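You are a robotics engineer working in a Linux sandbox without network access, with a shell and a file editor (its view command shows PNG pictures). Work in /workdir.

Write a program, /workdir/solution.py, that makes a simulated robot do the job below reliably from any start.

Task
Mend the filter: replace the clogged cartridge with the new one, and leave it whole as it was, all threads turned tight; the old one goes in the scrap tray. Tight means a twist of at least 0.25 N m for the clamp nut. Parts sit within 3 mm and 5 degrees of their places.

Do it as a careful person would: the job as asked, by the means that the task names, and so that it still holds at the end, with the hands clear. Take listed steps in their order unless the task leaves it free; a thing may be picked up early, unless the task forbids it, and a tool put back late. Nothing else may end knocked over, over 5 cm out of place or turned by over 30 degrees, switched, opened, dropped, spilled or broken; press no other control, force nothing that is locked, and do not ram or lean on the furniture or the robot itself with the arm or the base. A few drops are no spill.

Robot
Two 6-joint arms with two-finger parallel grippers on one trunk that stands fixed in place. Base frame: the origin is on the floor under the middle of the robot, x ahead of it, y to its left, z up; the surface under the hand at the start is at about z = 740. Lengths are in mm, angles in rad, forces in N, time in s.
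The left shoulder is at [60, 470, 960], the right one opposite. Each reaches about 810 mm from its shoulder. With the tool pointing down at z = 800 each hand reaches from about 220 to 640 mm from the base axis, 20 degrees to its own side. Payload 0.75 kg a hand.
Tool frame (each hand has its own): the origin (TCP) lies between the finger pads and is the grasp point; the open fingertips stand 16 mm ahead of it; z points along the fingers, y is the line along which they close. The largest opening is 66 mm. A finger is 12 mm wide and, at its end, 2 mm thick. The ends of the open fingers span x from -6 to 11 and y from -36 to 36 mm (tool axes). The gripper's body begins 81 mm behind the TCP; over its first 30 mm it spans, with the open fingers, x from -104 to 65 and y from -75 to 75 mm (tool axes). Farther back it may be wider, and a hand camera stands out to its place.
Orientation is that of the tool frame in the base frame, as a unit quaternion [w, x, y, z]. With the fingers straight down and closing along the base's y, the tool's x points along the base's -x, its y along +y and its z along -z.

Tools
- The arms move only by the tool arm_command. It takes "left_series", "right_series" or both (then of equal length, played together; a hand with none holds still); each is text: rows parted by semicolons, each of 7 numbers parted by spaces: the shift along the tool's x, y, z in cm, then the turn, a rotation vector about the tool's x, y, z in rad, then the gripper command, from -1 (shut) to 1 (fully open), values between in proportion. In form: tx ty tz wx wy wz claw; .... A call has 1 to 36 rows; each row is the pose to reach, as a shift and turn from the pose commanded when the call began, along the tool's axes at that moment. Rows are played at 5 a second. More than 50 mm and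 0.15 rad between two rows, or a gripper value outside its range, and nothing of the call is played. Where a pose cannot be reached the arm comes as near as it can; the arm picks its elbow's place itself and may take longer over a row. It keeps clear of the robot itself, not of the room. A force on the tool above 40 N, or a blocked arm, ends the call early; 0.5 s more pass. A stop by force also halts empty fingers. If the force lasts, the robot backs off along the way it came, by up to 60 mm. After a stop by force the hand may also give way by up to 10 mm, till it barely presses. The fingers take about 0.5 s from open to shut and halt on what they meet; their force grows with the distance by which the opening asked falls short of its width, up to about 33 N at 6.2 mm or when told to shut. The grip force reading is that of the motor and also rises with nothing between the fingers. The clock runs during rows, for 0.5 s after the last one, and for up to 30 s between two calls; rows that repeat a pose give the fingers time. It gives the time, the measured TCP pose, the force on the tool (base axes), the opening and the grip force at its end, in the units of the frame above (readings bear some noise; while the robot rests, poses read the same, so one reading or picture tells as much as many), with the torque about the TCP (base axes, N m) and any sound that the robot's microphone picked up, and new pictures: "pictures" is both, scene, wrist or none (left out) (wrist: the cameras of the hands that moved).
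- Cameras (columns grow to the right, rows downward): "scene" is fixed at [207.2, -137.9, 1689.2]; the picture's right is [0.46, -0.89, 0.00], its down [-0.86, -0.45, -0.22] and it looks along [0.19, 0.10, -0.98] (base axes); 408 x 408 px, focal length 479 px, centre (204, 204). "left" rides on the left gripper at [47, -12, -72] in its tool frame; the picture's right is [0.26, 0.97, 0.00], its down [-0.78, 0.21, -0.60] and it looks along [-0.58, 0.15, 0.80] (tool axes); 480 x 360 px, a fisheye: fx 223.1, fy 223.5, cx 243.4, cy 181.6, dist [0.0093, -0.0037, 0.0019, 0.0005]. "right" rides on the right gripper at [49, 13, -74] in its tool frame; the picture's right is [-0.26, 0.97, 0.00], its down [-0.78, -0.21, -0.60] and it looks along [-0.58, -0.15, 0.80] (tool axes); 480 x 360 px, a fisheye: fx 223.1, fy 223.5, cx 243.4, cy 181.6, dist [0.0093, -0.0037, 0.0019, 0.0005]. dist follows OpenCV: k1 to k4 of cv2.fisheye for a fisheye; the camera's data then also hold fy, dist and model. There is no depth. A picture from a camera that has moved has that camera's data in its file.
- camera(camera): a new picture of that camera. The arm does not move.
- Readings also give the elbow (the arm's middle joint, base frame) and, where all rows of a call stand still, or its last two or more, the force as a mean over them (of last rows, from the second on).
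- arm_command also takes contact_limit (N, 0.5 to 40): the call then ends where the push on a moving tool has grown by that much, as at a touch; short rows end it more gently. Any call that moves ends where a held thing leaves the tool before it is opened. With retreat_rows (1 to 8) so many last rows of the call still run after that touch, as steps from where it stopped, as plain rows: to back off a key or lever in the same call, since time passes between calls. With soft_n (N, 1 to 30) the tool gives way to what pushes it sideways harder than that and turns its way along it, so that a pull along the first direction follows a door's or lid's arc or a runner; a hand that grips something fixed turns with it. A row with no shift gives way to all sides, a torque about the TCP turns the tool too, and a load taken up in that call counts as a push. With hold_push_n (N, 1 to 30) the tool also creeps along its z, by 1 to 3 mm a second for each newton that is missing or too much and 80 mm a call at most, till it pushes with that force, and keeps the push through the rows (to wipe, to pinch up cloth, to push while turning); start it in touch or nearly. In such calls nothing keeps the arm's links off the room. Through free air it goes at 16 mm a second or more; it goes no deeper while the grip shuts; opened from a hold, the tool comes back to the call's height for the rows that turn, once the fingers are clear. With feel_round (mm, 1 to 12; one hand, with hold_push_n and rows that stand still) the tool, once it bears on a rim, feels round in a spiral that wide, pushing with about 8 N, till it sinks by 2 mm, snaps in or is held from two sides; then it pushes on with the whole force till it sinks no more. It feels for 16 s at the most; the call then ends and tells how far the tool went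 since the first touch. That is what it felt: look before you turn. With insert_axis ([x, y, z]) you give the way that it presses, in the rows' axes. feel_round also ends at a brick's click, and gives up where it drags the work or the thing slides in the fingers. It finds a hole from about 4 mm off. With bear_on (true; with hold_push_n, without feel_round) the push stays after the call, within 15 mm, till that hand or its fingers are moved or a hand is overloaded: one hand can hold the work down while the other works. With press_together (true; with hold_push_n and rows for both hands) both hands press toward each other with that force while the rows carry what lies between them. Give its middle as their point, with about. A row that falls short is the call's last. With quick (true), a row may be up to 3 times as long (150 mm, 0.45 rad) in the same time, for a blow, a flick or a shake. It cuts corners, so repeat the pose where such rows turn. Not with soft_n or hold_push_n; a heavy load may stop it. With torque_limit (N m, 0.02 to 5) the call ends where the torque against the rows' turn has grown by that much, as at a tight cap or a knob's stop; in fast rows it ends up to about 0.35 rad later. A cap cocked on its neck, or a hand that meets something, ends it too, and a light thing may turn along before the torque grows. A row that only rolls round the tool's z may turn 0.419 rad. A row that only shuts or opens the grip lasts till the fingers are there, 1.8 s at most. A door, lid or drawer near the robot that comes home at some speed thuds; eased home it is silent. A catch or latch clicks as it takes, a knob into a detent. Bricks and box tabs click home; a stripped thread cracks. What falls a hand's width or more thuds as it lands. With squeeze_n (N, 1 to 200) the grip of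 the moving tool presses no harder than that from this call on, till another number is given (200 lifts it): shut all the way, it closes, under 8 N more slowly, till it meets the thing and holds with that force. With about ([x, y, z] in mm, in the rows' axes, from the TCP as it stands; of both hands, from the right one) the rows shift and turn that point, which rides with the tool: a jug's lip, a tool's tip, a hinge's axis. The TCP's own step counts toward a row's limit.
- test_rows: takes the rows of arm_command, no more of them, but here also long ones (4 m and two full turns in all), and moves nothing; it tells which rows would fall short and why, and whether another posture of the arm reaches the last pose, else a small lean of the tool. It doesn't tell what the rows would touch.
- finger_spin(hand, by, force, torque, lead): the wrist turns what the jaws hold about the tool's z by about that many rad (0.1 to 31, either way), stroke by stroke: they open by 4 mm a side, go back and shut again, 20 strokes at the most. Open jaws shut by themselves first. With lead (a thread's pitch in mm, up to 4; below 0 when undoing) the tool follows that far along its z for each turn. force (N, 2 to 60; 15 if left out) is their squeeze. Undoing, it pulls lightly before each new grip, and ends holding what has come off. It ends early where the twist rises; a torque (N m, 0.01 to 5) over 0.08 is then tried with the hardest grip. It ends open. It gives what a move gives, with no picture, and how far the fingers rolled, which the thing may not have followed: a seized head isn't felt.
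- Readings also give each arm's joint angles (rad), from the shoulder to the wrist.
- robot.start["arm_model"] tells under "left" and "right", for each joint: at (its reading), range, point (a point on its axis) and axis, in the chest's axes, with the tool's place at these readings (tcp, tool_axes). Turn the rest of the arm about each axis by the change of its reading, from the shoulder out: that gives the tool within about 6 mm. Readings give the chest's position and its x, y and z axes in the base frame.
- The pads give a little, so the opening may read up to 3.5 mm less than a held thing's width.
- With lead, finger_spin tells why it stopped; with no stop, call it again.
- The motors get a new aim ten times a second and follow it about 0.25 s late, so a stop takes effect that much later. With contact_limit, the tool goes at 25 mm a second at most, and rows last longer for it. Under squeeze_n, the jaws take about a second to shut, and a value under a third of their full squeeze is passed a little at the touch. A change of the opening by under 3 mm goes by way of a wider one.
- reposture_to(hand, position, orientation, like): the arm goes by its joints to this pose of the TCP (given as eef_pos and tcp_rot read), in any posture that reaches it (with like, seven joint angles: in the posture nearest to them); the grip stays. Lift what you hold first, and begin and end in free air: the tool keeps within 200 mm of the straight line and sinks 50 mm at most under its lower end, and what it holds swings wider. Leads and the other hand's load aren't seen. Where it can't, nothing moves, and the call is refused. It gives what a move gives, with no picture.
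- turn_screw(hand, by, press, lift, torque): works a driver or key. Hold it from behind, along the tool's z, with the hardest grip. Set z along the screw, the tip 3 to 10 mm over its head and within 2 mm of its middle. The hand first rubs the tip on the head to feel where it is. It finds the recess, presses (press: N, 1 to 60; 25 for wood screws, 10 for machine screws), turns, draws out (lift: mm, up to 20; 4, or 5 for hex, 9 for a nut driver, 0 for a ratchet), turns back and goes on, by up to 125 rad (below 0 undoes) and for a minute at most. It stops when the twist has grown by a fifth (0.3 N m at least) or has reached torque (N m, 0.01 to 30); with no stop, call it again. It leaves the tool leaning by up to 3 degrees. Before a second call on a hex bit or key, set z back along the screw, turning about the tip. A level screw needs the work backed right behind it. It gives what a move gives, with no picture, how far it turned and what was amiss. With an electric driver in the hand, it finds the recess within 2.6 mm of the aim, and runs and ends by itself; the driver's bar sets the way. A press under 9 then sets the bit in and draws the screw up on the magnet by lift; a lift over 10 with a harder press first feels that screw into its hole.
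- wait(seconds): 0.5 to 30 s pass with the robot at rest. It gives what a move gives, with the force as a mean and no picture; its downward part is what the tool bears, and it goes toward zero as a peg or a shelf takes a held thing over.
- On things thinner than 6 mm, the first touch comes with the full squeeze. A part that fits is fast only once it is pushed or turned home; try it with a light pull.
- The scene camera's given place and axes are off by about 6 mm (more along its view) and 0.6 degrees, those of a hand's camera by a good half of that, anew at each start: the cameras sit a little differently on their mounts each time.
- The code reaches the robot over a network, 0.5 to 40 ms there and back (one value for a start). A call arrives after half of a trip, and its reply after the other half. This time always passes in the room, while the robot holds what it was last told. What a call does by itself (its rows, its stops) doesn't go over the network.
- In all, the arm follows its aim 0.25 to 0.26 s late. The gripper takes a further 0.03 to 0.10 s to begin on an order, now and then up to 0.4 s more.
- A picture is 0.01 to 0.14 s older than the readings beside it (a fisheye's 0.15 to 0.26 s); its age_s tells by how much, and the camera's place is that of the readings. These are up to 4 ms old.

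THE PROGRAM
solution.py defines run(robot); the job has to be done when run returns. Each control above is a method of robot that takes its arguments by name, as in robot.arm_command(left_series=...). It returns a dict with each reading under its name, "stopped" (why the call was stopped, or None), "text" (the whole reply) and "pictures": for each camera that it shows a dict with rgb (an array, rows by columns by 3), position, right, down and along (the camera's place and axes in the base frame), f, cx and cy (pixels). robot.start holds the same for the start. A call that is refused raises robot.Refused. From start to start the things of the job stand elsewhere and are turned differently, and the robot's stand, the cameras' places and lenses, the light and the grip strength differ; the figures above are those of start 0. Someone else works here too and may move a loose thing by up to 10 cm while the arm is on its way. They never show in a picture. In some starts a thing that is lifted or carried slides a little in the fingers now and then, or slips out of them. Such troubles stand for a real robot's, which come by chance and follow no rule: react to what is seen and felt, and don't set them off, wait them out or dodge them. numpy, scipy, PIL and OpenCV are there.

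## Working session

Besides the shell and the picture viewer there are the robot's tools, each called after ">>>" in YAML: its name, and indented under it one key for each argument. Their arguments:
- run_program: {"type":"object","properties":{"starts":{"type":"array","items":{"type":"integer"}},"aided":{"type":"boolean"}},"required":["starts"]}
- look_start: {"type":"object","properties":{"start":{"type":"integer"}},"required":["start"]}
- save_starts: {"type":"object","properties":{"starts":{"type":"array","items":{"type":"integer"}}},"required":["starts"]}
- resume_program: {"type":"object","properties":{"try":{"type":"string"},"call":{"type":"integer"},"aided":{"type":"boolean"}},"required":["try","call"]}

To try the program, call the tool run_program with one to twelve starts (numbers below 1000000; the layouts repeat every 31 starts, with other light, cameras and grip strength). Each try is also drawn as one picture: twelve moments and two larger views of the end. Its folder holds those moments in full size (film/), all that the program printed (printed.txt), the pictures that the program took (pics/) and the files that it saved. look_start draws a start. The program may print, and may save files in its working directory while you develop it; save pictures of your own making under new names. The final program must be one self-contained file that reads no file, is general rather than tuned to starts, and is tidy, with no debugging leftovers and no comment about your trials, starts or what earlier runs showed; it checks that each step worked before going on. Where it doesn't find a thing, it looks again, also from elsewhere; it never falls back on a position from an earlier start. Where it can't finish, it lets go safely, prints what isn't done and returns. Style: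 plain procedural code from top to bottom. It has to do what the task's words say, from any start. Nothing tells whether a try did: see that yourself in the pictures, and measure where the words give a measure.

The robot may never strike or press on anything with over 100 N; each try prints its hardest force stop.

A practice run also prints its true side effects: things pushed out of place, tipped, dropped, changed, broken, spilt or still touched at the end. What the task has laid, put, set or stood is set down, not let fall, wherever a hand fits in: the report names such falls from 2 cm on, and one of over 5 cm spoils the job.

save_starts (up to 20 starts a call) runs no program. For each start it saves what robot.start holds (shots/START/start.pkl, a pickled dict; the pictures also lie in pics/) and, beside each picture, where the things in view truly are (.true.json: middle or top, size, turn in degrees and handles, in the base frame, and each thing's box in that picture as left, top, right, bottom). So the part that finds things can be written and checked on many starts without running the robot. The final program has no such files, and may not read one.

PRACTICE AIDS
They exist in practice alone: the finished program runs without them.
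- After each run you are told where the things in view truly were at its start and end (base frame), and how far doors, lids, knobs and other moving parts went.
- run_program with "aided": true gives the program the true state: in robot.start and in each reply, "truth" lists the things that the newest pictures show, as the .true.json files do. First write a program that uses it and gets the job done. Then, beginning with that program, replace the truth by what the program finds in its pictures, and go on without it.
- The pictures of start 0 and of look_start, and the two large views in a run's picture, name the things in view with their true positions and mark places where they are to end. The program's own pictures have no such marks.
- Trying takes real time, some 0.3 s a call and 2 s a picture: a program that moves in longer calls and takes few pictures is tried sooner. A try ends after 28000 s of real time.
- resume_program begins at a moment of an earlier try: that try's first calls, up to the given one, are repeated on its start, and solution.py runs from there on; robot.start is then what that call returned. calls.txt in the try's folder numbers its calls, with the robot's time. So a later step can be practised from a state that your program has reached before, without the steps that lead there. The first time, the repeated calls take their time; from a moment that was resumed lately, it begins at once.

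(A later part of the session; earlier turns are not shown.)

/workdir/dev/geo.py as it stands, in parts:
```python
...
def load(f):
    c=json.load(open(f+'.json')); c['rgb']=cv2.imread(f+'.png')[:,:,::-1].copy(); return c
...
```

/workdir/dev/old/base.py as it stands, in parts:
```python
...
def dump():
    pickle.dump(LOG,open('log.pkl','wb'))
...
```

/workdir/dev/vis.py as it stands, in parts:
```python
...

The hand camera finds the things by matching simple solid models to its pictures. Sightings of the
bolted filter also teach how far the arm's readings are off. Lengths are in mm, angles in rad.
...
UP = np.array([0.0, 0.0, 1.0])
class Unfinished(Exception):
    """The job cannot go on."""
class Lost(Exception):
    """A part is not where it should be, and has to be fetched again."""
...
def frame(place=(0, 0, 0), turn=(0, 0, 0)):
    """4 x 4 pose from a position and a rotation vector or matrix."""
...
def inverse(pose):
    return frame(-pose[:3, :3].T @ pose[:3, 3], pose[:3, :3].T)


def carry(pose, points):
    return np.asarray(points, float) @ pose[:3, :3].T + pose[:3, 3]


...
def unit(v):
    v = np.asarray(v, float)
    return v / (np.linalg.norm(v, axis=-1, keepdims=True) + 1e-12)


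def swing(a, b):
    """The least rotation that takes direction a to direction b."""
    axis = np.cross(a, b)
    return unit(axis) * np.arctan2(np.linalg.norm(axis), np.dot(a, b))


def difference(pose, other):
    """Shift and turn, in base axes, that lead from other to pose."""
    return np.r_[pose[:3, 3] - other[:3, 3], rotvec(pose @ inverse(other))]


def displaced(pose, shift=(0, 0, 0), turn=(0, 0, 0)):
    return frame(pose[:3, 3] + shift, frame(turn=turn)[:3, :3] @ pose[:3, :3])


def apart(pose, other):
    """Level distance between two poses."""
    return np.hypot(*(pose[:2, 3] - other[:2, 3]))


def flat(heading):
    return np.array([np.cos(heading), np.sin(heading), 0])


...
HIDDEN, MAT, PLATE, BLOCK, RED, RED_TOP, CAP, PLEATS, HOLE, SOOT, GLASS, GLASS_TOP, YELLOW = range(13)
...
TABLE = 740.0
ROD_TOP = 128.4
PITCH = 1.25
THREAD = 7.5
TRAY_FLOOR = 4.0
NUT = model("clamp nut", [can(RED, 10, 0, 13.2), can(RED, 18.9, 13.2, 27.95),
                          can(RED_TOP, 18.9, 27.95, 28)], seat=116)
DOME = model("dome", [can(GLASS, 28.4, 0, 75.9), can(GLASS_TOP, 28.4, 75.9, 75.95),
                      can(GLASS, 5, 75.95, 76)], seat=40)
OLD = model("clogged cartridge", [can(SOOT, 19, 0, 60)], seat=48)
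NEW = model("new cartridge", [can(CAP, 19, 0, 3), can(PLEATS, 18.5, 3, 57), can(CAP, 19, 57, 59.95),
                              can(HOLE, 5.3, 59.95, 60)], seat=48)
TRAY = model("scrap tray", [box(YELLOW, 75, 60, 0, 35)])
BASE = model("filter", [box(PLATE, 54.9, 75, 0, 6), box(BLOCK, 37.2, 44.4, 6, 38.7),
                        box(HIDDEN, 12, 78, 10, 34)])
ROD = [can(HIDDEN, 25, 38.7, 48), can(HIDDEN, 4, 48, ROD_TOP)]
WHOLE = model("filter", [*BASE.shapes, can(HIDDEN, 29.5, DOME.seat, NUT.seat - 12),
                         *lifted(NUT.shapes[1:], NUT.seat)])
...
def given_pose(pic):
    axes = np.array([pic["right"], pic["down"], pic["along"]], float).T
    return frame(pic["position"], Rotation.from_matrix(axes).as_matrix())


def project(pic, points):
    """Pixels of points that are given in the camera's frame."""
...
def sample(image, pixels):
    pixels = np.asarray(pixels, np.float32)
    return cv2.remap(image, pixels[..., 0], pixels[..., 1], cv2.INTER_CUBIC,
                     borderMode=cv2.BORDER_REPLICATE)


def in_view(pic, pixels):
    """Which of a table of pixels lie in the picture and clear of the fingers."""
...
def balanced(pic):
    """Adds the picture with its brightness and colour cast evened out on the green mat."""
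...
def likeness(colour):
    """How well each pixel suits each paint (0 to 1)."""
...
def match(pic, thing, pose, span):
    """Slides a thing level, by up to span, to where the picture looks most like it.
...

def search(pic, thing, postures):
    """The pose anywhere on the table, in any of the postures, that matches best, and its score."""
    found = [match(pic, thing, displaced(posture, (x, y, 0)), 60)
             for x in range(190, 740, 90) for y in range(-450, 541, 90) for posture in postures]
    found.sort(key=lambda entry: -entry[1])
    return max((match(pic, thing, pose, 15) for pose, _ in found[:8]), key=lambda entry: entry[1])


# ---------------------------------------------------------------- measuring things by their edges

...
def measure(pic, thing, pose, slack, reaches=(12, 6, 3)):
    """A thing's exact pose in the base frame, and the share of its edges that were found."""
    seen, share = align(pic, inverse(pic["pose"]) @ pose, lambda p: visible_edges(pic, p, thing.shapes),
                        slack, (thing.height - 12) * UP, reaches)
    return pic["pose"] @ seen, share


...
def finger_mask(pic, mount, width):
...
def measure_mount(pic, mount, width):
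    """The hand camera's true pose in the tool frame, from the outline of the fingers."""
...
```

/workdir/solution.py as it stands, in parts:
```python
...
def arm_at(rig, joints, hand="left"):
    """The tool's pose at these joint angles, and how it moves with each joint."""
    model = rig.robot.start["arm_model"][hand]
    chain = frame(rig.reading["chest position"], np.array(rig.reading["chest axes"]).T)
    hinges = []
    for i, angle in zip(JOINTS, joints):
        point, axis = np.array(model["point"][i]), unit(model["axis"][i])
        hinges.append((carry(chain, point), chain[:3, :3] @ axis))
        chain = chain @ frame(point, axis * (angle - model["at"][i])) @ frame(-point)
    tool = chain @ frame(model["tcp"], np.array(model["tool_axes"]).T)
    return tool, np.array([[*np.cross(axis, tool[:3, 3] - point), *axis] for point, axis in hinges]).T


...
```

```bash
cd /workdir; cat > dev/ctl.py <<'EOF'


# ---------------------------------------------------------------- where the arm truly is

JOINTS = [0, 1, 3, 4, 5, 6]


def reading(rig, name):
    return np.array(rig.reply[f"{rig.hand}_{name}"], float)


def read_pose(rig):
    return frame(reading(rig, "eef_pos"), Rotation.from_quat(np.roll(reading(rig, "tcp_rot"), -1)).as_matrix())


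def arm_at(rig, joints):
    """The tool's pose at these joint angles, and how it moves with each joint."""
    arm = rig.robot.start["arm_model"][rig.hand]
    chain, hinges = rig.chest, []
    for i, angle in zip(JOINTS, joints):
        point, axis = np.array(arm["point"][i]), unit(arm["axis"][i])
        hinges.append((carry(chain, point), chain[:3, :3] @ axis))
        chain = chain @ frame(point, axis * (angle - arm["at"][i])) @ frame(-point)
    tool = chain @ frame(arm["tcp"], np.array(arm["tool_axes"]).T)
    return tool, np.array([[*np.cross(axis, tool[:3, 3] - point), *axis] for point, axis in hinges]).T


def joints_for(rig, pose):
    joints = reading(rig, "joint angles")[JOINTS]
    scale = np.array([1, 1, 1, 200, 200, 200.0])
    for _ in range(25):
        tool, slope = arm_at(rig, joints)
        slope = slope * scale[:, None]
        step = np.linalg.solve(slope.T @ slope + 200 * np.eye(6), slope.T @ (difference(pose, tool) * scale))
        joints = joints + step / max(1, np.abs(step).max() / 0.3)
        if np.abs(step).max() < 1e-3:
            break
    return joints


def error_kinship(a, b):
    """Covariance of the readings' errors at two postures, each (joints, slope).

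    The errors are mostly fixed offsets of the joints, with a rest that changes slowly."""
    offsets = np.radians([3.0, 1.0, 1.0, 3.5, 2.5, 2.5]) ** 2
    near = np.exp(-0.5 * np.sum(((a[0] - b[0]) / [0.6, 0.4, 0.5, 1.0, 0.8, 4.0]) ** 2))
    return ((a[1] * offsets) @ b[1].T + np.diag([30, 30, 5, 0, 0, 0]) ** 2
            + near * np.diag([2, 2, 2, 0.01, 0.01, 0.01]) ** 2)


def learn_error(rig, true_pose, doubt):
    """Adds a sighting of the tool's true pose to a Gaussian process of the readings' errors."""
    joints = reading(rig, "joint angles")[JOINTS]
    rig.sightings.append(((joints, arm_at(rig, joints)[1]), difference(true_pose, read_pose(rig)),
                          doubt * np.array([0.3, 0.3, 0.5, 0.003, 0.003, 0.003])))
    postures, errors, noise = zip(*rig.sightings)
    kinship = np.block([[error_kinship(a, b) for b in postures] for a in postures])
    rig.weights = np.linalg.solve(kinship + np.diag(np.concatenate(noise) ** 2), np.concatenate(errors))


def reading_error(rig, joints):
    if not rig.sightings:
        return np.zeros((2, 3))
    here = joints, arm_at(rig, joints)[1]
    return (np.hstack([error_kinship(here, s[0]) for s in rig.sightings]) @ rig.weights).reshape(2, 3)


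def tool_pose(rig):
    """Where the tool truly is."""
    return displaced(read_pose(rig), *reading_error(rig, reading(rig, "joint angles")[JOINTS]))


def as_read(rig, pose):
    """The reading at which the tool truly has this pose."""
    goal = pose
    for _ in range(2):
        goal = displaced(pose, *-reading_error(rig, joints_for(rig, goal)))
    return goal


# ---------------------------------------------------------------- moving the arm

WRIST = np.array([0.0, 0.0, -200.0])
WIDE = 66.0


def shoulder(rig, hand=None):
    return carry(rig.chest, rig.robot.start["arm_model"][hand or rig.hand]["point"][1])


def outward(rig, place):
    x, y, _ = place - shoulder(rig)
    return np.arctan2(y, x)


def stretch(rig, pose):
    return np.linalg.norm(carry(pose, WRIST) - shoulder(rig))


def pointing(rig, place, lean=0.0, twist=0.0):
    """A tool pose that points down, turned by twist from facing away from the shoulder, then leant out."""
    return frame(place, (outward(rig, place) + twist) * UP) @ frame(turn=(0, np.pi - lean, 0))


def reachable(rig, pose, limit=585):
    """The pose, leant out as far as it takes for the arm to reach it."""
    for _ in range(50):
        if stretch(rig, pose) > limit:
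            pose = displaced(pose, turn=0.02 * np.cross(flat(outward(rig, pose[:3, 3])), UP))
    return pose


def play(rig, shift, turn, count, rest=0, **options):
    """Plays a shift and turn (tool axes) in count rows, and notices when a held part has gone."""
    rows = [" ".join(f"{v:.5f}" for v in (*(shift * part / 10), *(turn * part), rig.claw))
            for part in np.minimum(np.arange(1, count + rest + 1) / count, 1)]
    rig.reply = rig.robot.arm_command(**{rig.hand + "_series": ";".join(rows)}, **options)
    if rig.held and (reading(rig, "opening") < 12 or "left the tool" in (rig.reply["stopped"] or "")):
        raise Lost(f"the {rig.held.name} slipped out of the fingers")
    return rig.reply["stopped"]


def push(rig, shift, turn=(0, 0, 0), pace=35.0, **options):
    """Moves the command by a shift and turn in base axes, pace mm to a row. Returns why it stopped."""
    axes = read_pose(rig)[:3, :3]
    count = np.clip(np.ceil(max(np.linalg.norm(shift) / pace, np.linalg.norm(turn) / 0.13)), 1, 34)
    return play(rig, axes.T @ shift, axes.T @ turn, count, **options)


def roll(rig, angle, advance=0.0, pace=0.4, **options):
    """Turns the tool about its own axis, clockwise as seen from above."""
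    return play(rig, advance * UP, angle * UP, np.clip(np.ceil(abs(angle) / pace), 1, 34), **options)


def wrist_twist(rig):
    """How far the hand is turned anticlockwise from the middle of its range."""
    axis = arm_at(rig, reading(rig, "joint angles")[JOINTS])[1][3:, -1]
    return -reading(rig, "joint angles")[-1] * np.sign(axis @ read_pose(rig)[:3, 2])


def set_fingers(rig, width):
    rig.claw = 2 * min(width, WIDE) / WIDE - 1
    play(rig, np.zeros(3), np.zeros(3), 1, rest=2)
    return reading(rig, "opening")


def move(rig, pose, **options):
    return push(rig, *difference(as_read(rig, pose), read_pose(rig)).reshape(2, 3), **options)


def settle(rig, pose, within=1.3, height=3.0, point=(0, 0, 0), tries=7):
    """Nudges the arm through its friction till the tool's point lies where pose puts it."""
    goal = as_read(rig, pose)
    for _ in range(tries):
        now = read_pose(rig)
        miss, turn = carry(goal, point) - carry(now, point), difference(goal, now)[3:]
        level = abs(miss[2]) < height
        if level and np.hypot(*miss[:2]) < within and np.linalg.norm(turn[:2]) < 0.008 + 0.004 * within:
            return
        shift = miss * [0.8, 0.8, 0.2 if level else 0.8] - np.cross(0.6 * turn, now[:3, :3] @ point)
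        if push(rig, shift, 0.6 * turn, pace=8):
            return


def rise(rig, height):
    """Lifts the tool straight up to about this height over the table, if it is lower."""
    for _ in range(3):
        now = tool_pose(rig)
        lack = rig.table + height - now[2, 3]
        if lack > 5:
            move(rig, reachable(rig, displaced(now, (lack + 8) * UP), 594), pace=20)


def travel(rig, pose):
    """Goes to a pose by way of a height where hand and load clear the filter."""
    if apart(pose, tool_pose(rig)) > 25 or np.linalg.norm(difference(pose, tool_pose(rig))[3:]) > 0.4:
        cruise = ROD_TOP + 24 + max(28, rig.held.height if rig.held else 0)
        rise(rig, cruise)
        above = reachable(rig, displaced(pose, max(0, rig.table + cruise - pose[2, 3]) * UP), 592)
        if abs(wrist_twist(rig)) > 0.6 and abs(difference(above, tool_pose(rig))[5]) > 0.6:
            roll(rig, wrist_twist(rig))
        move(rig, above)
    if np.linalg.norm(difference(pose, tool_pose(rig))[:3]) > 15:
        move(rig, reachable(rig, pose, 598), pace=25)


def hand_picture(rig):
    rig.reply = rig.robot.wait(seconds=0.5)
    pic = balanced(rig.robot.camera(camera=rig.hand)["pictures"][rig.hand])
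    width = reading(rig, "opening")
    mount, share = rig.mounts.get(rig.hand, (None, -1))
    if not rig.sightings:
        new = measure_mount(pic, inverse(read_pose(rig)) @ pic["pose"], width)
        mount, share = rig.mounts[rig.hand] = new if new[1] > share else (mount, share)
    return dict(pic, fingers=finger_mask(pic, mount, width), pose=tool_pose(rig) @ mount)
EOF
cat > dev/job.py <<'EOF'


# ---------------------------------------------------------------- getting to know the table

CELL = 8.0
GRID = np.stack([*np.meshgrid(np.arange(140, 820, CELL), np.arange(-560, 620, CELL), indexing="ij")], -1)
LOOKOUTS = [(250, 0.85), (400, 0.45), (430, 1.15), (440, 0.8), (250, 0.3)]


def go_to_lookout(rig, distance, bearing):
    """Holds the hand high, at this distance from its shoulder and turned inward by bearing."""
    at = shoulder(rig)
    place = at + distance * flat(-np.sign(at[1]) * bearing)
    travel(rig, pointing(rig, np.array([*place[:2], rig.table + 305])))


def scene_picture(rig):
    pic = balanced(rig.robot.camera(camera="scene")["pictures"]["scene"])
    return dict(pic, pose=displaced(pic["pose"], rig.scene_error))


def overviews(rig):
    """Pictures of the table from one place after another."""
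    for number, lookout in enumerate(LOOKOUTS):
        go_to_lookout(rig, *lookout)
        yield hand_picture(rig)
        if number in (0, len(LOOKOUTS) - 1):
            yield scene_picture(rig)


def on_table(rig, place=(0, 0), heading=0.0):
    return frame([*place[:2], rig.table], heading * UP)


def on_rod(rig, height):
    return displaced(rig.filter, height * UP)


def upright(pose):
    return displaced(pose, turn=swing(pose[:3, 2], UP))


def find_box(rig, pic, thing):
    """Finds the filter or the tray, however it is turned."""
    pose, _ = search(pic, thing, [on_table(rig, heading=a) for a in np.arange(0, 3.1, np.pi / 6)])
    return max((match(pic, thing, displaced(pose, turn=a * UP), 15) for a in np.linspace(-0.3, 0.3, 9)),
               key=lambda entry: entry[1])


def find_filter(rig):
    """Finds the filter roughly, and leaves the job to the nearer arm while the other keeps away."""
    for rig.hand in ("right", "left"):
        go_to_lookout(rig, *((200, 0.5) if rig.hand == "right" else LOOKOUTS[0]))
    for pic in overviews(rig):
        rig.filter, score = find_box(rig, pic, WHOLE)
        if score > 0.62:
            break
    else:
        raise Unfinished("the filter is nowhere to be seen")
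    if rig.filter[1, 3] < -40:
        go_to_lookout(rig, 200, 0.5)
        rig.hand = "right"
        hand_picture(rig)


def sight_filter(rig, pic):
    """Learns the tool's true pose from a picture of the whole filter."""
    seen, share = measure(pic, WHOLE, rig.filter, [15, 15, 15, 0.1, 0.1, 0.1])
    if share < 0.6:
        return False
    correction = rig.filter @ inverse(seen)
    away = np.linalg.norm(pic["pose"][:3, 3] - carry(rig.filter, WHOLE.height * UP))
    learn_error(rig, correction @ tool_pose(rig), max(1, away / 130) ** 2 / share ** 2)
    pic["pose"] = correction @ pic["pose"]
    return True


def fix_filter(rig):
    """Measures the filter from close by. Its pose anchors all later measurements."""
    for back, height in ((50, 215), (70, 240), (30, 200), (60, 200), (20, 230)):
        place = carry(rig.filter, height * UP)
        travel(rig, reachable(rig, pointing(rig, place - back * flat(outward(rig, place)))))
        pic = hand_picture(rig)
        foot, _ = match(pic, BASE, rig.filter, 70)
        nut, _ = match(pic, NUT, on_rod(rig, NUT.seat), 70)
        head = carry(nut, NUT.height * UP)
        guess = displaced(foot, turn=swing(UP, head - carry(foot, BASE.height / 2 * UP)))
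        guess = displaced(guess, head - carry(guess, WHOLE.height * UP))
        seen, share = measure(pic, WHOLE, guess, [15, 15, 15, 0.1, 0.1, 0.2], (20, 12, 6, 3))
        rig.filter = foot
        if share > 0.65 and seen[2, 2] > 0.97:
            tool = tool_pose(rig)
            rig.filter = displaced(tool, turn=swing(seen[:3, 2], UP)) @ inverse(tool) @ seen
            rig.table = rig.filter[2, 3]
            learn_error(rig, rig.filter @ inverse(seen) @ tool, 1.5)
            return
    raise Unfinished("the filter could not be measured")


def note_table(rig, pic):
    """Marks where a picture shows bare mat, and where something white."""
    pixels = project(pic, carry(inverse(pic["pose"]), np.dstack([GRID, 0 * GRID[..., 0] + rig.table])))
    seen, suits = in_view(pic, pixels), likeness(sample(pic["colour"], pixels))
    rig.bare |= seen & (suits[MAT] > 0.7)
    rig.white |= seen & (suits[CAP] > 0.5)


def survey(rig):
    """Finds filter, tray and new cartridge, calibrates the arm and maps the free mat."""
    find_filter(rig)
    fix_filter(rig)
    out = flat(outward(rig, rig.filter[:3, 3]))
    for back, aside, height, lean, twist in ((40, -60, 190, 0, 0), (25, 0, 180, 0.4, 0), (30, 70, 190, 0.1, 0),
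                                             (70, 0, 170, 0, 0), (0, 0, 215, 0.1, 0)):
        place = carry(rig.filter, height * UP) - back * out + aside * np.cross(UP, out)
        move(rig, reachable(rig, pointing(rig, place, lean, twist)))
        pic = hand_picture(rig)
        sight_filter(rig, pic)
        note_table(rig, pic)
    if len(rig.sightings) < 3:
        raise Unfinished("the arm could not be calibrated on the filter")
    best = {TRAY.name: 0.0, NEW.name: 0.0}
    for number, pic in enumerate(overviews(rig)):
        if "fingers" in pic:
            sight_filter(rig, pic)
        else:
            seen, score = match(pic, WHOLE, rig.filter, 60)
            if score < 0.6:
                continue
            rig.scene_error = rig.scene_error + difference(rig.filter, seen)[:3]
            pic["pose"] = displaced(given_pose(pic), rig.scene_error)
        note_table(rig, pic)
        for thing, (pose, score) in ((TRAY, find_box(rig, pic, TRAY)), (NEW, find_part(rig, pic, NEW))):
            if score > best[thing.name]:
                best[thing.name], rig.places[thing.name] = score, pose
        if number >= 2 and min(best.values()) > 0.7:
            return
    for name, score in best.items():
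        if score < 0.55:
            raise Unfinished(f"the {name} is nowhere to be seen")


def find_part(rig, pic, part):
    """The likeliest place on the mat for a loose part, and its score."""
    near_mat = cv2.blur(np.float32(rig.bare), (13, 13)) > 0.45

    def plausible(pose):
        return near_mat.flat[np.linalg.norm(GRID - pose[:2, 3], axis=-1).argmin()]
    return search(pic, part, [on_table(rig)], plausible)


# ---------------------------------------------------------------- choosing poses

PINCH = np.array([0.0, 0.0, 9.0])
HAND = np.array([[[-8, -44, -2], [11, 44, 16]], [[-18, -54, -25], [17, 54, -2]], [[-28, -68, -81], [28, 68, -25]],
                 [[-45, -75, -130], [40, 75, -81]], [[-104, -45, -170], [0, 45, -81]],
                 [[30, -35, -111], [68, 35, -62]], [[-45, -45, -240], [45, 45, -111]]], float)


def filled(shapes, pose):
    """Points all through the shapes."""
    points = []
    for kind, _, low, high in shapes:
        axes = [np.linspace(a, b, int((b - a) / 14) + 2) for a, b in zip(low, high)]
        block = np.stack(np.meshgrid(*axes), -1).reshape(-1, 3)
        if kind == "can":
            block[:, :2] *= high[0] / np.maximum(np.hypot(block[:, :1], block[:, 1:2]), high[0])
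        points.append(block)
    return carry(pose, np.concatenate(points))


def obstacles(rig, part):
    """Points of all that the hand must keep off while it handles this part.

    Large white patches are standing cards that slope up from their foot; other patches are low."""
    disc = cv2.getStructuringElement(cv2.MORPH_ELLIPSE, (8, 8))
    taken = cv2.morphologyEx(np.uint8(~rig.bare), cv2.MORPH_OPEN, disc) > 0
    for pose in (rig.filter, rig.places[TRAY.name]):
        taken &= np.abs((GRID - pose[:2, 3]) @ pose[:2, :2]).max(-1) > 88
    card = taken & (cv2.blur(np.float32(rig.white & taken), (9, 9)) > 0.3)
    depth = CELL * cv2.distanceTransform(np.uint8(card), cv2.DIST_L2, 5)
    tops = np.dstack([GRID, rig.table + np.where(card, np.minimum(2.9 * depth, 265), 30)])[taken]
    points = [tops, filled([*BASE.shapes, *ROD], rig.filter)]
    points += [filled(thing.shapes, rig.places[thing.name]) for thing in (TRAY, NUT, DOME, OLD, NEW)
               if thing is not part and thing.name in rig.places]
    return np.concatenate(points)


def strain(rig, pose):
    """A cost that grows as the arm nears its full stretch."""
    length = stretch(rig, pose)
    return max(0, length - 565) ** 2 / 80 + 100 * (length > 600)


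def hardship(rig, pose, points):
    """A cost that also grows as the hand comes near the points or the table."""
    local = carry(inverse(pose), points[np.linalg.norm(points - carry(pose, WRIST / 2), axis=1) < 190])
    gap = min(np.maximum(low - local, local - high).max(1).min(initial=50) for low, high in HAND)
    lowest = pose[2, 3] + (HAND[1:] * pose[2, :3]).min(1).sum(1).min()
    gap = min(gap, lowest - rig.table + 10)
    return strain(rig, pose) + max(0, 28 - gap) ** 2 / 20 + 100 * (gap < 0)


def gripping(rig, part, pose, lean=0.0, twist=0.0):
    """The tool's pose when it pinches an upright part just under its top."""
    return pointing(rig, carry(pose, (part.height - 14) * UP), lean, twist) @ frame(-PINCH)


def placing(rig, foot, twist=0.0):
    """The tool's pose that stands the held part upright on foot."""
    tool = pointing(rig, foot[:3, 3], twist=twist)
    tool = displaced(tool, turn=swing((tool @ rig.hold)[:3, 2], UP))
    return displaced(tool, foot[:3, 3] - (tool @ rig.hold)[:3, 3])


def plan_grip(rig, part, pose, goals):
    """The easiest grip on a part that also lets the arm stand it on each of the goals."""
    points, options = obstacles(rig, part), []
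    for lean in np.arange(0, 0.01 if part is NUT else 0.62, 0.04):
        later = sum(strain(rig, gripping(rig, part, goal, lean)) for goal in goals)
        for twist in np.linspace(-2.4, 2.4, 13):
            grip = gripping(rig, part, pose, lean, twist)
            cost = hardship(rig, grip, points)
            options.append((cost + later + 25 * lean ** 2 + 4 * abs(twist), cost, grip))
    _, cost, grip = min(options, key=lambda option: option[0])
    if cost > 180:
        raise Lost(f"the hand cannot get at the {part.name}")
    return grip


def free_spot(rig, part):
    """A place on bare mat where the part can stand till it is needed again."""
    room = CELL * cv2.distanceTransform(np.uint8(rig.bare), cv2.DIST_L2, 5)
    for thing in (NUT, DOME, OLD, NEW):
        if thing is not part and thing.name in rig.places:
            room = np.minimum(room, np.linalg.norm(GRID - rig.places[thing.name][:2, 3], axis=-1) - 45)
    points, options = obstacles(rig, part), []
    for place, gap in zip(GRID[::2, ::2].reshape(-1, 2), room[::2, ::2].flat):
        spot = on_table(rig, place)
        grip = gripping(rig, part, spot)
        if gap > 40 and 290 < stretch(rig, grip) < 590:
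            cost = hardship(rig, grip, points) + max(0, 95 - gap) ** 2 / 100 + apart(spot, rig.filter) / 20
            options.append((cost, spot))
    if not options:
        raise Unfinished(f"there is no room to put the {part.name} down")
    return min(options, key=lambda option: option[0])[1]


def tray_spot(rig):
    """A place on the tray's floor, as near its middle as the arm reaches with ease."""
    tray = rig.places[TRAY.name]
    toward = np.clip(2 * unit(carry(inverse(tray), shoulder(rig))), -1, 1) * [38, 23, 0]
    for share in np.linspace(0, 1, 5):
        spot = frame(carry(tray, share * toward + TRAY_FLOOR * UP))
        if stretch(rig, gripping(rig, OLD, spot, 0.3)) < 580:
            break
    return spot


# ---------------------------------------------------------------- handling the parts

STANDING = [10, 10, 1, 0.005, 0.005, 0.001]


def held_foot(rig):
    """Height of the held part's foot over the table."""
    return (tool_pose(rig) @ rig.hold)[2, 3] - rig.table


def look_at(rig, part, pose, span):
    """Measures a part that should stand within span of pose."""
    pic = hand_picture(rig)
    pose, _ = match(pic, part, pose, span)
    pose, score = match(pic, part, pose, 10)
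    if score > 0.5:
        pose, share = measure(pic, part, pose, STANDING)
        if share > 0.4:
            return upright(pose)
    rig.places.pop(part.name, None)
    raise Lost(f"the {part.name} is not where it was")


def look_for(rig, part):
    for pic in overviews(rig):
        pose, score = find_part(rig, pic, part)
        if score > 0.66:
            return pose
    raise Unfinished(f"the {part.name} is nowhere to be seen")


def lower_over(rig, grip):
    """Lowers the open fingers round a part, and stops if they touch it."""
    settle(rig, displaced(grip, 33 * UP), within=2, height=5)
    if move(rig, displaced(grip, 3 * UP), pace=5, contact_limit=9) and tool_pose(rig)[2, 3] > grip[2, 3] + 12:
        raise Lost("the fingers met something on their way down")


def close_on(rig, part, pose):
    """Shuts the fingers on a part and notes how it sits in them."""
    tool = tool_pose(rig)
    if abs(set_fingers(rig, 0) + 1.5 - 2 * part.radius) > 3.5:
        raise Lost(f"the fingers missed the {part.name}")
    axis = unit((inverse(tool) @ pose)[:3, 2] * [1, 0, 1])
    axes = np.stack([np.cross([0, 1, 0], axis), [0, 1, 0], axis], 1)
    rig.held, rig.hold = part, frame(carry(inverse(tool), pose[:3, 3]) * [1, 0, 1], axes)
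    rig.places.pop(part.name, None)


def check_hold(rig):
    """Measures anew how the part sits in the fingers, in which it may have slid."""
    pic, tool = hand_picture(rig), tool_pose(rig)
    pose, share = measure(pic, rig.held, tool @ rig.hold, [3, 1, 3, 0.01, 0.02, 0.001])
    if share > 0.45:
        rig.hold = inverse(tool) @ pose
    return pic


def pick_off_table(rig, part, goals):
    pose = rig.places[part.name] if part.name in rig.places else look_for(rig, part)
    for _ in range(4):
        grip = plan_grip(rig, part, pose, goals)
        travel(rig, displaced(grip, 70 * UP))
        planned, pose = pose, look_at(rig, part, pose, 110)
        if apart(pose, planned) < 15:
            break
    else:
        raise Lost(f"the {part.name} does not stay in its place")
    rig.places[part.name] = pose
    lower_over(rig, displaced(grip, difference(pose, planned)[:3]))
    pose = look_at(rig, part, pose, 10)
    settle(rig, displaced(grip, difference(pose, planned)[:3]), within=1.5)
    close_on(rig, part, pose)


def pick_off_rod(rig, part, goals):
    seat, clear = on_rod(rig, part.seat), on_rod(rig, ROD_TOP + 8)
    grip = plan_grip(rig, part, seat, [clear, *goals])
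    travel(rig, displaced(grip, 55 * UP))
    lower_over(rig, grip)
    settle(rig, grip)
    close_on(rig, part, seat)
    draw_off_rod(rig)


def draw_off_rod(rig):
    """Lifts the held part along the rod, in short stages so that it does not bind."""
    start, foot = tool_pose(rig), held_foot(rig)
    for _ in range(9):
        if held_foot(rig) > ROD_TOP + 2:
            return
        move(rig, reachable(rig, displaced(start, (held_foot(rig) + 26 - foot) * UP), 600), pace=10)
    raise Unfinished(f"the {rig.held.name} does not come off the rod")


def lower_to(rig, foot, twist=0.0):
    """Lowers the held part till it bears. Returns how far over foot it has come to rest."""
    for limit in (4, 7):
        move(rig, reachable(rig, placing(rig, displaced(foot, -16 * UP), twist), 600), pace=4, contact_limit=limit)
        gap = held_foot(rig) + rig.table - foot[2, 3]
        if gap < 4:
            break
    return gap


def let_go(rig, width=WIDE):
    part, rig.held = rig.held, None
    rig.places[part.name] = upright(tool_pose(rig) @ rig.hold)
    set_fingers(rig, width)
    move(rig, reachable(rig, displaced(tool_pose(rig), 50 * UP), 598), pace=12)


def set_down(rig, spot, width=WIDE):
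    part = rig.held
    travel(rig, placing(rig, displaced(spot, 55 * UP)))
    check_hold(rig)
    for height in (45, 14):
        settle(rig, reachable(rig, placing(rig, displaced(spot, height * UP)), 598), 4, 7, tries=3)
    if lower_to(rig, spot) > 12:
        raise Unfinished(f"something is in the way of the {part.name}")
    let_go(rig, width)
    rig.places[part.name][2, 3] = spot[2, 3]


def put_aside(rig):
    set_down(rig, free_spot(rig, rig.held))


def put_in_tray(rig):
    set_down(rig, tray_spot(rig), 52)


def put_on_rod(rig):
    """Lowers the held part over the rod, feeling for it where the part's hole meets its tip."""
    part = rig.held
    meets = ROD_TOP - part.height + 3 if part is DOME else ROD_TOP
    rests = part.seat + THREAD if part is NUT else part.seat
    travel(rig, placing(rig, on_rod(rig, ROD_TOP + 26)))
    for _ in range(4):
        check_hold(rig)
        for height in (ROD_TOP + 7, 95, meets + 7) if part is DOME else (meets + 7,):
            settle(rig, placing(rig, on_rod(rig, height)), 1.2 if height < meets + 10 else 2.5,
                   3.5 if height < meets + 10 else 6, rig.hold[:3, 3])
        move(rig, placing(rig, on_rod(rig, meets - 20)), pace=4, contact_limit=4)
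        if held_foot(rig) > meets - 3:
            push(rig, np.zeros(3), rest=2, hold_push_n=8, feel_round=5,
                 insert_axis=list(-tool_pose(rig)[2, :3]))
        if held_foot(rig) < meets - 3 and lower_to(rig, on_rod(rig, rests)) < 4:
            return
        draw_off_rod(rig)
    raise Unfinished(f"the {part.name} does not go onto the rod")


def transfer(rig, part, deliver, goals=()):
    """Picks a part up wherever it is and delivers it; fetches it again when it gets lost."""
    for _ in range(8):
        try:
            if rig.held:
                draw_off_rod(rig)
            elif part.name in rig.places and apart(rig.places[part.name], rig.filter) < 10:
                pick_off_rod(rig, part, goals)
            else:
                pick_off_table(rig, part, goals)
            deliver(rig)
            return
        except Lost as trouble:
            print(f"Trying again: {trouble}.")
            if rig.held and apart(tool_pose(rig) @ rig.hold, rig.filter) < 10 and held_foot(rig) < ROD_TOP:
                rig.places[part.name] = on_rod(rig, part.seat)
            rig.held = None
            set_fingers(rig, WIDE)
            rise(rig, 180)
    raise Unfinished(f"the {part.name} keeps getting lost")


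# ---------------------------------------------------------------- the thread

STROKE = 2.5


def grip_nut(rig, twist, backed_off):
    """Swings the open hand round to twist and shuts it on the nut."""
    pose = on_rod(rig, NUT.seat + backed_off)
    roll(rig, wrist_twist(rig) - twist)
    settle(rig, gripping(rig, NUT, pose, twist=twist), height=3.5)
    close_on(rig, NUT, pose)


def loosen_grip(rig):
    rig.held = None
    rig.places[NUT.name] = on_rod(rig, NUT.seat)
    set_fingers(rig, 52)


def undo_nut(rig):
    """Turns the nut off stroke by stroke, till a light pull lifts it."""
    for part in (OLD, DOME, NUT):
        rig.places[part.name] = on_rod(rig, part.seat)
    grip = gripping(rig, NUT, rig.places[NUT.name])
    travel(rig, displaced(grip, 45 * UP))
    sight_filter(rig, hand_picture(rig))
    lower_over(rig, grip)
    sight_filter(rig, hand_picture(rig))
    backed_off, lead = 0.0, PITCH * STROKE / np.pi
    for _ in range(16):
        try:
            grip_nut(rig, -STROKE, backed_off)
            if backed_off == 0:
                roll(rig, -0.3, pace=0.1)
            if not roll(rig, wrist_twist(rig) - STROKE, -lead, torque_limit=0.3):
                backed_off = min(backed_off + lead, THREAD)
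            if backed_off > THREAD - 1:
                foot = held_foot(rig)
                if not push(rig, 22 * UP, pace=4, contact_limit=8) and held_foot(rig) > foot + 4:
                    return
        except Lost as trouble:
            print(f"Trying again: {trouble}.")
        loosen_grip(rig)
    raise Unfinished("the clamp nut does not come off")


def wrench(rig):
    """Turns on in small steps till the nut resists firmly. Returns the twist that it took."""
    twists = []
    for _ in range(25):
        roll(rig, 0.025)
        twists.append(-reading(rig, "torque") @ read_pose(rig)[:3, 2])
        if twists[-1] > 0.58 or (len(twists) >= 4 and min(twists[-4:]) > 0.36):
            break
    return max(twists[-4:])


def screw_on(rig):
    """Sets the held nut on the rod and turns it down till it is tight on the dome."""
    put_on_rod(rig)
    backed_off = THREAD
    for _ in range(18):
        angle = wrist_twist(rig) + STROKE
        lead = PITCH * angle / (2 * np.pi)
        stopped = roll(rig, angle, lead, 0.35 if backed_off > 2 else 0.18, torque_limit=0.25)
        loosen_grip(rig)
        if stopped:
            grip_nut(rig, 0.3, max(backed_off - lead, 0))
            if wrench(rig) > 0.38:
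                return
        else:
            backed_off = max(backed_off - lead, 0)
            grip_nut(rig, STROKE, backed_off)
    raise Unfinished("the clamp nut does not get tight")


# ---------------------------------------------------------------- the job

def take_nut_off(rig):
    undo_nut(rig)
    transfer(rig, NUT, put_aside)


def take_dome_off(rig):
    transfer(rig, DOME, put_aside)


def scrap_old_cartridge(rig):
    transfer(rig, OLD, put_in_tray, [tray_spot(rig)])


def fit_new_cartridge(rig):
    transfer(rig, NEW, put_on_rod, [on_rod(rig, ROD_TOP + 12)])
    let_go(rig)
    hand_picture(rig)


def fit_dome(rig):
    transfer(rig, DOME, put_on_rod, [on_rod(rig, ROD_TOP + 12)])
    let_go(rig)
    hand_picture(rig)


def fit_nut(rig):
    transfer(rig, NUT, screw_on)
    let_go(rig)
    hand_picture(rig)


STEPS = [(survey, "find the things"), (take_nut_off, "take the clamp nut off"),
         (take_dome_off, "take the dome off"), (scrap_old_cartridge, "put the clogged cartridge in the tray"),
         (fit_new_cartridge, "fit the new cartridge"), (fit_dome, "put the dome back"),
         (fit_nut, "screw the clamp nut tight")]


def withdraw(rig):
    """Puts down what the hand still holds, and takes the hand clear of the work."""
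    if rig.held:
        try:
            put_aside(rig)
        except (Unfinished, Lost):
            rig.held = None
            push(rig, -130 * UP, pace=4, contact_limit=4)
    set_fingers(rig, WIDE)
    go_to_lookout(rig, *LOOKOUTS[0])


def run(robot):
    rig = SimpleNamespace(
        robot=robot, reply=robot.start, hand="left", claw=1.0, held=None, hold=None,
        chest=frame(robot.start["chest position"], np.transpose(robot.start["chest axes"])),
        mounts={}, sightings=[], weights=None, scene_error=np.zeros(3), table=TABLE, filter=None, places={},
        bare=np.zeros(GRID.shape[:2], bool), white=np.zeros(GRID.shape[:2], bool))
    for number, (step, _) in enumerate(STEPS):
        try:
            step(rig)
        except (Unfinished, Lost, robot.Refused) as trouble:
            print(f"Stopped: {trouble}. Not done: {'; '.join(words for _, words in STEPS[number:])}.")
            break
    else:
        print("Done: the filter is whole and tight, and the clogged cartridge is in the tray.")
    withdraw(rig)
EOF
python3 - <<'EOF'
s=open('/workdir/dev/vis.py').read()
a=s.index('def search(');b=s.index('# ---------------------------------------------------------------- measuring')
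s=s[:a]+'''def search(pic, thing, postures, plausible=lambda pose: True):
    """The pose anywhere on the table, in any of the postures, that matches best, and its score."""
    found = [match(pic, thing, displaced(posture, (x, y, 0)), 60)
             for x in range(190, 740, 90) for y in range(-450, 541, 90) for posture in postures]
    found = sorted((entry for entry in found if plausible(entry[0])), key=lambda entry: -entry[1])
    return max((match(pic, thing, pose, 15) for pose, _ in found[:8]), key=lambda entry: entry[1],
               default=(postures[0], 0.0))


'''+s[b:]
open('/workdir/dev/vis.py','w').write(s)
EOF
cat > dev/wrap.py <<'EOF'

import pickle as _pk, traceback as _tb, sys as _sys, os as _os, json as _js
np.set_printoptions(precision=1, suppress=True, linewidth=170)
_S=SimpleNamespace(spy=None,rig=None,ck={},depth=0)
class _Spy:
    def __init__(s,r): s._r=r; s.start=r.start; s.Refused=r.Refused; s.log=[('start','',{},r.start)]; s.off=0; s.states={}
    def __getattr__(s,n):
        f=getattr(s._r,n)
        def g(**kw):
            r=f(**kw)
            st=[x.name for x in _tb.extract_stack()[:-1] if 'solution' in x.filename and x.name not in('run','_w','_st','play')]
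            s.log.append((n,'/'.join(st),kw,r))
            if n=='camera' and _S.rig is not None: s.states[len(s.log)-1]=_pk.dumps({k:v for k,v in vars(_S.rig).items() if k not in('robot','reply')})
            ex=[l for l in r['text'].split('\n') if not l.startswith(('left_','right_','chest','clock','taken','stop')) and 'allow a turn' not in l]
            if ex or r['stopped']:
                if _S.rig is not None and n!='camera': _S.rig.reply=r
                print('   #%d'%(len(s.log)-1),'/'.join(st[-3:]),(r['stopped'] or '').split(';')[0].replace('stopped in ','').replace(' (left hand)','').replace('the force on the tool changed by as much as was asked','touch')[:80],ex or '',_where())
            return r
        return g
_NAMES={'dome':'filter dome','filter':'clamp nut'}
def _truth(name):
    for n,t,kw,r in _S.spy.log[::-1]:
        for t in r.get('truth') or []:
            if t['name']==_NAMES.get(name,name): return t
def _W():
    "program frame -> true frame"
    rig=_S.rig
    if _S.c is None or rig.filter is None or not rig.sightings: return frame()
    F=rig.filter if rig.filter[0,0]>0 else rig.filter@frame(turn=np.pi*UP)
    return frame(_S.c)@inverse(F)
def _err(thing,pose):
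    t=_truth(thing.name);P=_W()@pose;m=carry(P,thing.height/2*UP)
    return '%s at %s ax %s'%(thing.name,m,np.degrees(P[:2,2]))+(' err %s tilt %s'%(m-t['centre'],t['tilt']) if t and thing.name!='filter' else '')
def _where():
    rig=_S.rig
    if rig is None: return ''
    T=_W()@tool_pose(rig)
    return 't%.0f tcp %s ax %s op %.1f F %s'%(rig.reply['clock'],T[:3,3],np.degrees(T[:2,2]),reading(rig,'opening'),reading(rig,'ft_force'))+(' foot %s'%((tool_pose(rig)@rig.hold)[:3,3]-rig.filter[:3,3]) if rig.held else '')
def _trace(name,after,always=False):
    f=globals().get(name)
    if f is None: return
    def _w(*a,**k):
        n0=len(_S.spy.log)
        try: r=f(*a,**k)
        except (Lost,Unfinished) as e:
            print('#%d'%(len(_S.spy.log)-1),name,'RAISED',e,_where()); raise
        m=after(r,len(_S.spy.log)-n0,*a,**k)
        if m: print('#%d'%(len(_S.spy.log)-1),name,m)
        return r
    globals()[name]=_w
def _lt(rig,g):
    x=-g[:3,0];return 'lean %.2f twist %.2f stretch %.0f'%(np.arccos(min(1,-g[2,2])),(np.arctan2(x[1],x[0])-outward(rig,g[:3,3])+np.pi)%(2*np.pi)-np.pi,stretch(rig,g))
_trace('measure',lambda r,n,pic,th,pose,*a,**k:'%.2f moved %s %s'%(r[1],difference(r[0]@frame(th.height*UP),pose@frame(th.height*UP))*[1,1,1,57,57,57],_err(th,r[0]) if th.name!='filter' else ''))
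_trace('measure_mount',lambda r,n,*a:'%.2f %s'%(r[1],r[0][:3,3]))
_trace('search',lambda r,n,pic,th,*a,**k:'%.2f %s'%(r[1],_err(th,r[0])))
_trace('match',lambda r,n,pic,th,pose,span:span==10 and '%.2f %s'%(r[1],_err(th,r[0])))
_trace('settle',lambda r,n,rig,pose,*a,**k:'n=%d miss %s'%(n,difference(pose,tool_pose(rig))*[1,1,1,57,57,57]))
_trace('plan_grip',lambda r,n,rig,part,*a,**k:_lt(rig,r)+' cost %.0f'%hardship(rig,r,obstacles(rig,part)))
_trace('free_spot',lambda r,n,*a:str((_W()@r)[:3,3]))
_trace('wrench',lambda r,n,*a:'n=%d %.2f'%(n,r))
_trace('check_hold',lambda r,n,rig,*a:'%s %s'%(rig.hold[:3,3],np.degrees(rig.hold[:2,2])))
for _n in ('close_on','let_go','draw_off_rod','lower_to','put_on_rod'): _trace(_n,lambda r,n,*a,**k:_where())
def _step(k,f):
    def _st(rig):
        _S.rig=rig
        if _RES:
            if k<_RES[1]: return
            if k==_RES[1]:
                ck=_pk.load(open('/workdir/runs/%s/ck.pkl'%_RES[0],'rb'))[k];vars(rig).update(_pk.loads(ck[1]));_S.spy.off=ck[0];_S.c=ck[2]
        _S.ck[k]=(_S.spy.off+len(_S.spy.log)-1,_pk.dumps({a:v for a,v in vars(rig).items() if a not in('robot','reply')}),_S.c)
        print('== step',k,f.__name__,'call',_S.ck[k][0],'t',rig.reply.get('clock'))
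        if k>_LAST: raise SystemExit
        if 'left_eef_pos' not in rig.reply: rig.reply=rig.robot.wait(seconds=0.5)
        f(rig)
    return _st
STEPS=[(_step(k,f),w) for k,(f,w) in enumerate(STEPS)]
_main=run
def run(robot):
    spy=_S.spy=_Spy(robot);out=_sys.stdout;t=_truth('clamp nut');_S.c=t and [*t['centre'][:2],740]
    try:
        with open('out.txt','w',buffering=1) as f:
            _sys.stdout=f
            try: _main(spy)
            except SystemExit: pass
            except Exception: print('CRASH',_tb.format_exc())
    finally:
        _sys.stdout=out
        for n,t,kw,r in spy.log:
            for p in (r.get('pictures') or {}).values():
                if 'rgb' in p: p['png']=cv2.imencode('.png',p.pop('rgb'))[1]
        _pk.dump(spy.log,open('log.pkl','wb'));_pk.dump(_S.ck,open('ck.pkl','wb'));_pk.dump(spy.states,open('states.pkl','wb'))
        print(''.join(l[:110].rstrip()+'\n' for l in open('out.txt') if l.startswith(('Done','Stopped','Trying','CRASH')))[-400:])
EOF
cat > mk.sh <<'EOF'
#!/bin/bash
# mk.sh [last_step [run step]]
cd /workdir; cat dev/vis.py dev/ctl.py dev/job.py dev/wrap.py > solution.py
echo "_LAST=${1:-99}" >> solution.py
if [ -n "$2" ]; then echo "_RES=('$2',$3)" >> solution.py; grep "== step $3" runs/$2/out.txt; else echo "_RES=None" >> solution.py; fi
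[ -n "$EXTRA" ] && cat $EXTRA >> solution.py
python3 -c "import solution"
EOF
chmod +x mk.sh; ./mk.sh; df -h /workdir | tail -1
```

```text
/dev/vda        252G  1.6G   80G   2% /
```

>>> run_program:
  starts: [0,2,5]
  aided: true

```text
start 0: the program ran to its end; ended at 417 s after 291 calls; force stops 0; side effects: none; picture: runs/014_start0/film.png
truly, at the start (base frame, mm): new cartridge middle [438.0, 131.0, 770.0], turned -7.0 degrees; filter dome middle [415.0, 10.0, 818.0], turned -90.0 degrees; clamp nut middle [415.0, 10.0, 870.0], turned -90.0 degrees; clogged cartridge middle [415.0, 10.0, 818.0], turned -90.0 degrees; scrap top [415.0, -170.0, 744.0], turned -90.0 degrees; scrap tray middle [415.0, -170.0, 757.0], turned -90.0 degrees; blue hose plug middle [290.0, 359.0, 748.0], turned 90.0 degrees; green hose plug middle [250.0, 359.0, 748.0], turned 90.0 degrees; white hose plug middle [330.0, 359.0, 748.0], turned 90.0 degrees; red hose plug middle [370.0, 359.0, 748.0], turned 90.0 degrees; yellow hose plug middle [410.0, 359.0, 748.0], turned 90.0 degrees
truly, at the end (base frame, mm): new cartridge middle [416.0, 9.0, 818.0], turned 79.0 degrees; filter dome middle [292.0, 124.0, 778.0], turned -91.0 degrees; clamp nut middle [271.0, -11.0, 754.0], turned 62.0 degrees; clogged cartridge middle [386.0, -148.0, 774.0], turned -105.0 degrees; scrap top [415.0, -170.0, 744.0], turned -90.0 degrees; blue hose plug middle [290.0, 359.0, 748.0], turned 90.0 degrees; orange work t-shirt middle [359.0, -509.0, 782.0], its own corners (two of the hem, then the upper outer ends) [[404.0, -413.0, 742.0], [257.0, -480.0, 742.0], [264.0, -531.0, 753.0], [408.0, -475.0, 741.0]], the middle of its top edge [264.0, -548.0, 742.0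], 13% lying open; white hose plug middle [330.0, 359.0, 748.0], turned 90.0 degrees; red hose plug middle [370.0, 359.0, 748.0], turned 90.0 degrees; yellow hose plug middle [410.0, 359.0, 748.0], turned 90.0 degrees; scrap tray middle [415.0, -170.0, 757.0], turned -90.0 degrees
Stopped: the dome does not go onto the rod. Not done: put the dome back; screw the clamp nut tight.

start 2: the program ran to its end; ended at 387 s after 275 calls; force stops 0; side effects: none; picture: runs/014_start2/film.png
truly, at the start (base frame, mm): new cartridge middle [578.0, 136.0, 770.0], turned -170.0 degrees; filter dome middle [465.0, 110.0, 818.0], turned -90.0 degrees; clamp nut middle [465.0, 110.0, 870.0], turned -90.0 degrees; clogged cartridge middle [465.0, 110.0, 818.0], turned -90.0 degrees; scrap top [465.0, -70.0, 744.0], turned -90.0 degrees; scrap tray middle [465.0, -70.0, 757.0], turned -90.0 degrees; orange work t-shirt middle [409.0, -409.0, 782.0], its own corners (two of the hem, then the upper outer ends) [[454.0, -313.0, 742.0], [307.0, -380.0, 742.0], [314.0, -431.0, 753.0], [458.0, -375.0, 741.0]], the middle of its top edge [314.0, -448.0, 742.0], 13% lying open; green hose plug middle [300.0, 459.0, 748.0], turned 90.0 degrees; blue hose plug middle [340.0, 459.0, 748.0], turned 90.0 degrees; white hose plug middle [380.0, 459.0, 748.0], turned 90.0 degrees; red hose plug middle [420.0, 459.0, 748.0], turned 90.0 degrees
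truly, at the end (base frame, mm): new cartridge middle [466.0, 110.0, 818.0], turned -177.0 degrees; filter dome middle [466.0, 110.0, 818.0], turned -93.0 degrees; clamp nut middle [465.0, 110.0, 870.0], turned -151.0 degrees; clogged cartridge middle [433.0, -48.0, 774.0], turned -99.0 degrees; scrap top [465.0, -70.0, 744.0], turned -90.0 degrees; orange work t-shirt middle [409.0, -409.0, 782.0], its own corners (two of the hem, then the upper outer ends) [[454.0, -313.0, 742.0], [307.0, -380.0, 742.0], [314.0, -431.0, 753.0], [458.0, -375.0, 741.0]], the middle of its top edge [314.0, -448.0, 742.0], 13% lying open; white hose plug middle [380.0, 459.0, 748.0], turned 90.0 degrees; red hose plug middle [420.0, 459.0, 748.0], turned 90.0 degrees; yellow hose plug middle [460.0, 459.0, 748.0], turned 90.0 degrees
Done: the filter is whole and tight, and the clogged cartridge is in the tray.

start 5: the program ran to its end; ended at 389 s after 279 calls; force stops 0; side effects: none; picture: runs/014_start5/film.png
truly, at the start (base frame, mm): new cartridge middle [516.0, 50.0, 770.0], turned 52.0 degrees; filter dome middle [415.0, 110.0, 818.0], turned -90.0 degrees; clamp nut middle [415.0, 110.0, 870.0], turned -90.0 degrees; clogged cartridge middle [415.0, 110.0, 818.0], turned -90.0 degrees; scrap top [415.0, -70.0, 744.0], turned -90.0 degrees; scrap tray middle [415.0, -70.0, 757.0], turned -90.0 degrees; white hose plug middle [330.0, 459.0, 748.0], turned 90.0 degrees; red hose plug middle [370.0, 459.0, 748.0], turned 90.0 degrees; blue hose plug middle [290.0, 459.0, 748.0], turned 90.0 degrees; yellow hose plug middle [410.0, 459.0, 748.0], turned 90.0 degrees; green hose plug middle [250.0, 459.0, 748.0], turned 90.0 degrees; filter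 leaflet middle [693.0, 160.0, 873.0], turned -81.0 degrees; orange work t-shirt middle [359.0, -409.0, 782.0], its own corners (two of the hem, then the upper outer ends) [[404.0, -314.0, 742.0], [257.0, -380.0, 742.0], [264.0, -431.0, 753.0], [408.0, -375.0, 741.0]], the middle of its top edge [264.0, -448.0, 742.0], 13% lying open
truly, at the end (base frame, mm): new cartridge middle [415.0, 110.0, 818.0], turned 72.0 degrees; filter dome middle [416.0, 110.0, 818.0], turned -90.0 degrees; clamp nut middle [415.0, 110.0, 870.0], turned -145.0 degrees; clogged cartridge middle [398.0, -63.0, 774.0], turned -103.0 degrees; orange work t-shirt middle [359.0, -409.0, 782.0], its own corners (two of the hem, then the upper outer ends) [[404.0, -314.0, 742.0], [257.0, -380.0, 742.0], [264.0, -431.0, 753.0], [408.0, -375.0, 741.0]], the middle of its top edge [264.0, -448.0, 742.0], 13% lying open; green hose plug middle [250.0, 459.0, 748.0], turned 90.0 degrees; red hose plug middle [370.0, 459.0, 748.0], turned 90.0 degrees; yellow hose plug middle [410.0, 459.0, 748.0], turned 90.0 degrees
Done: the filter is whole and tight, and the clogged cartridge is in the tray.
```

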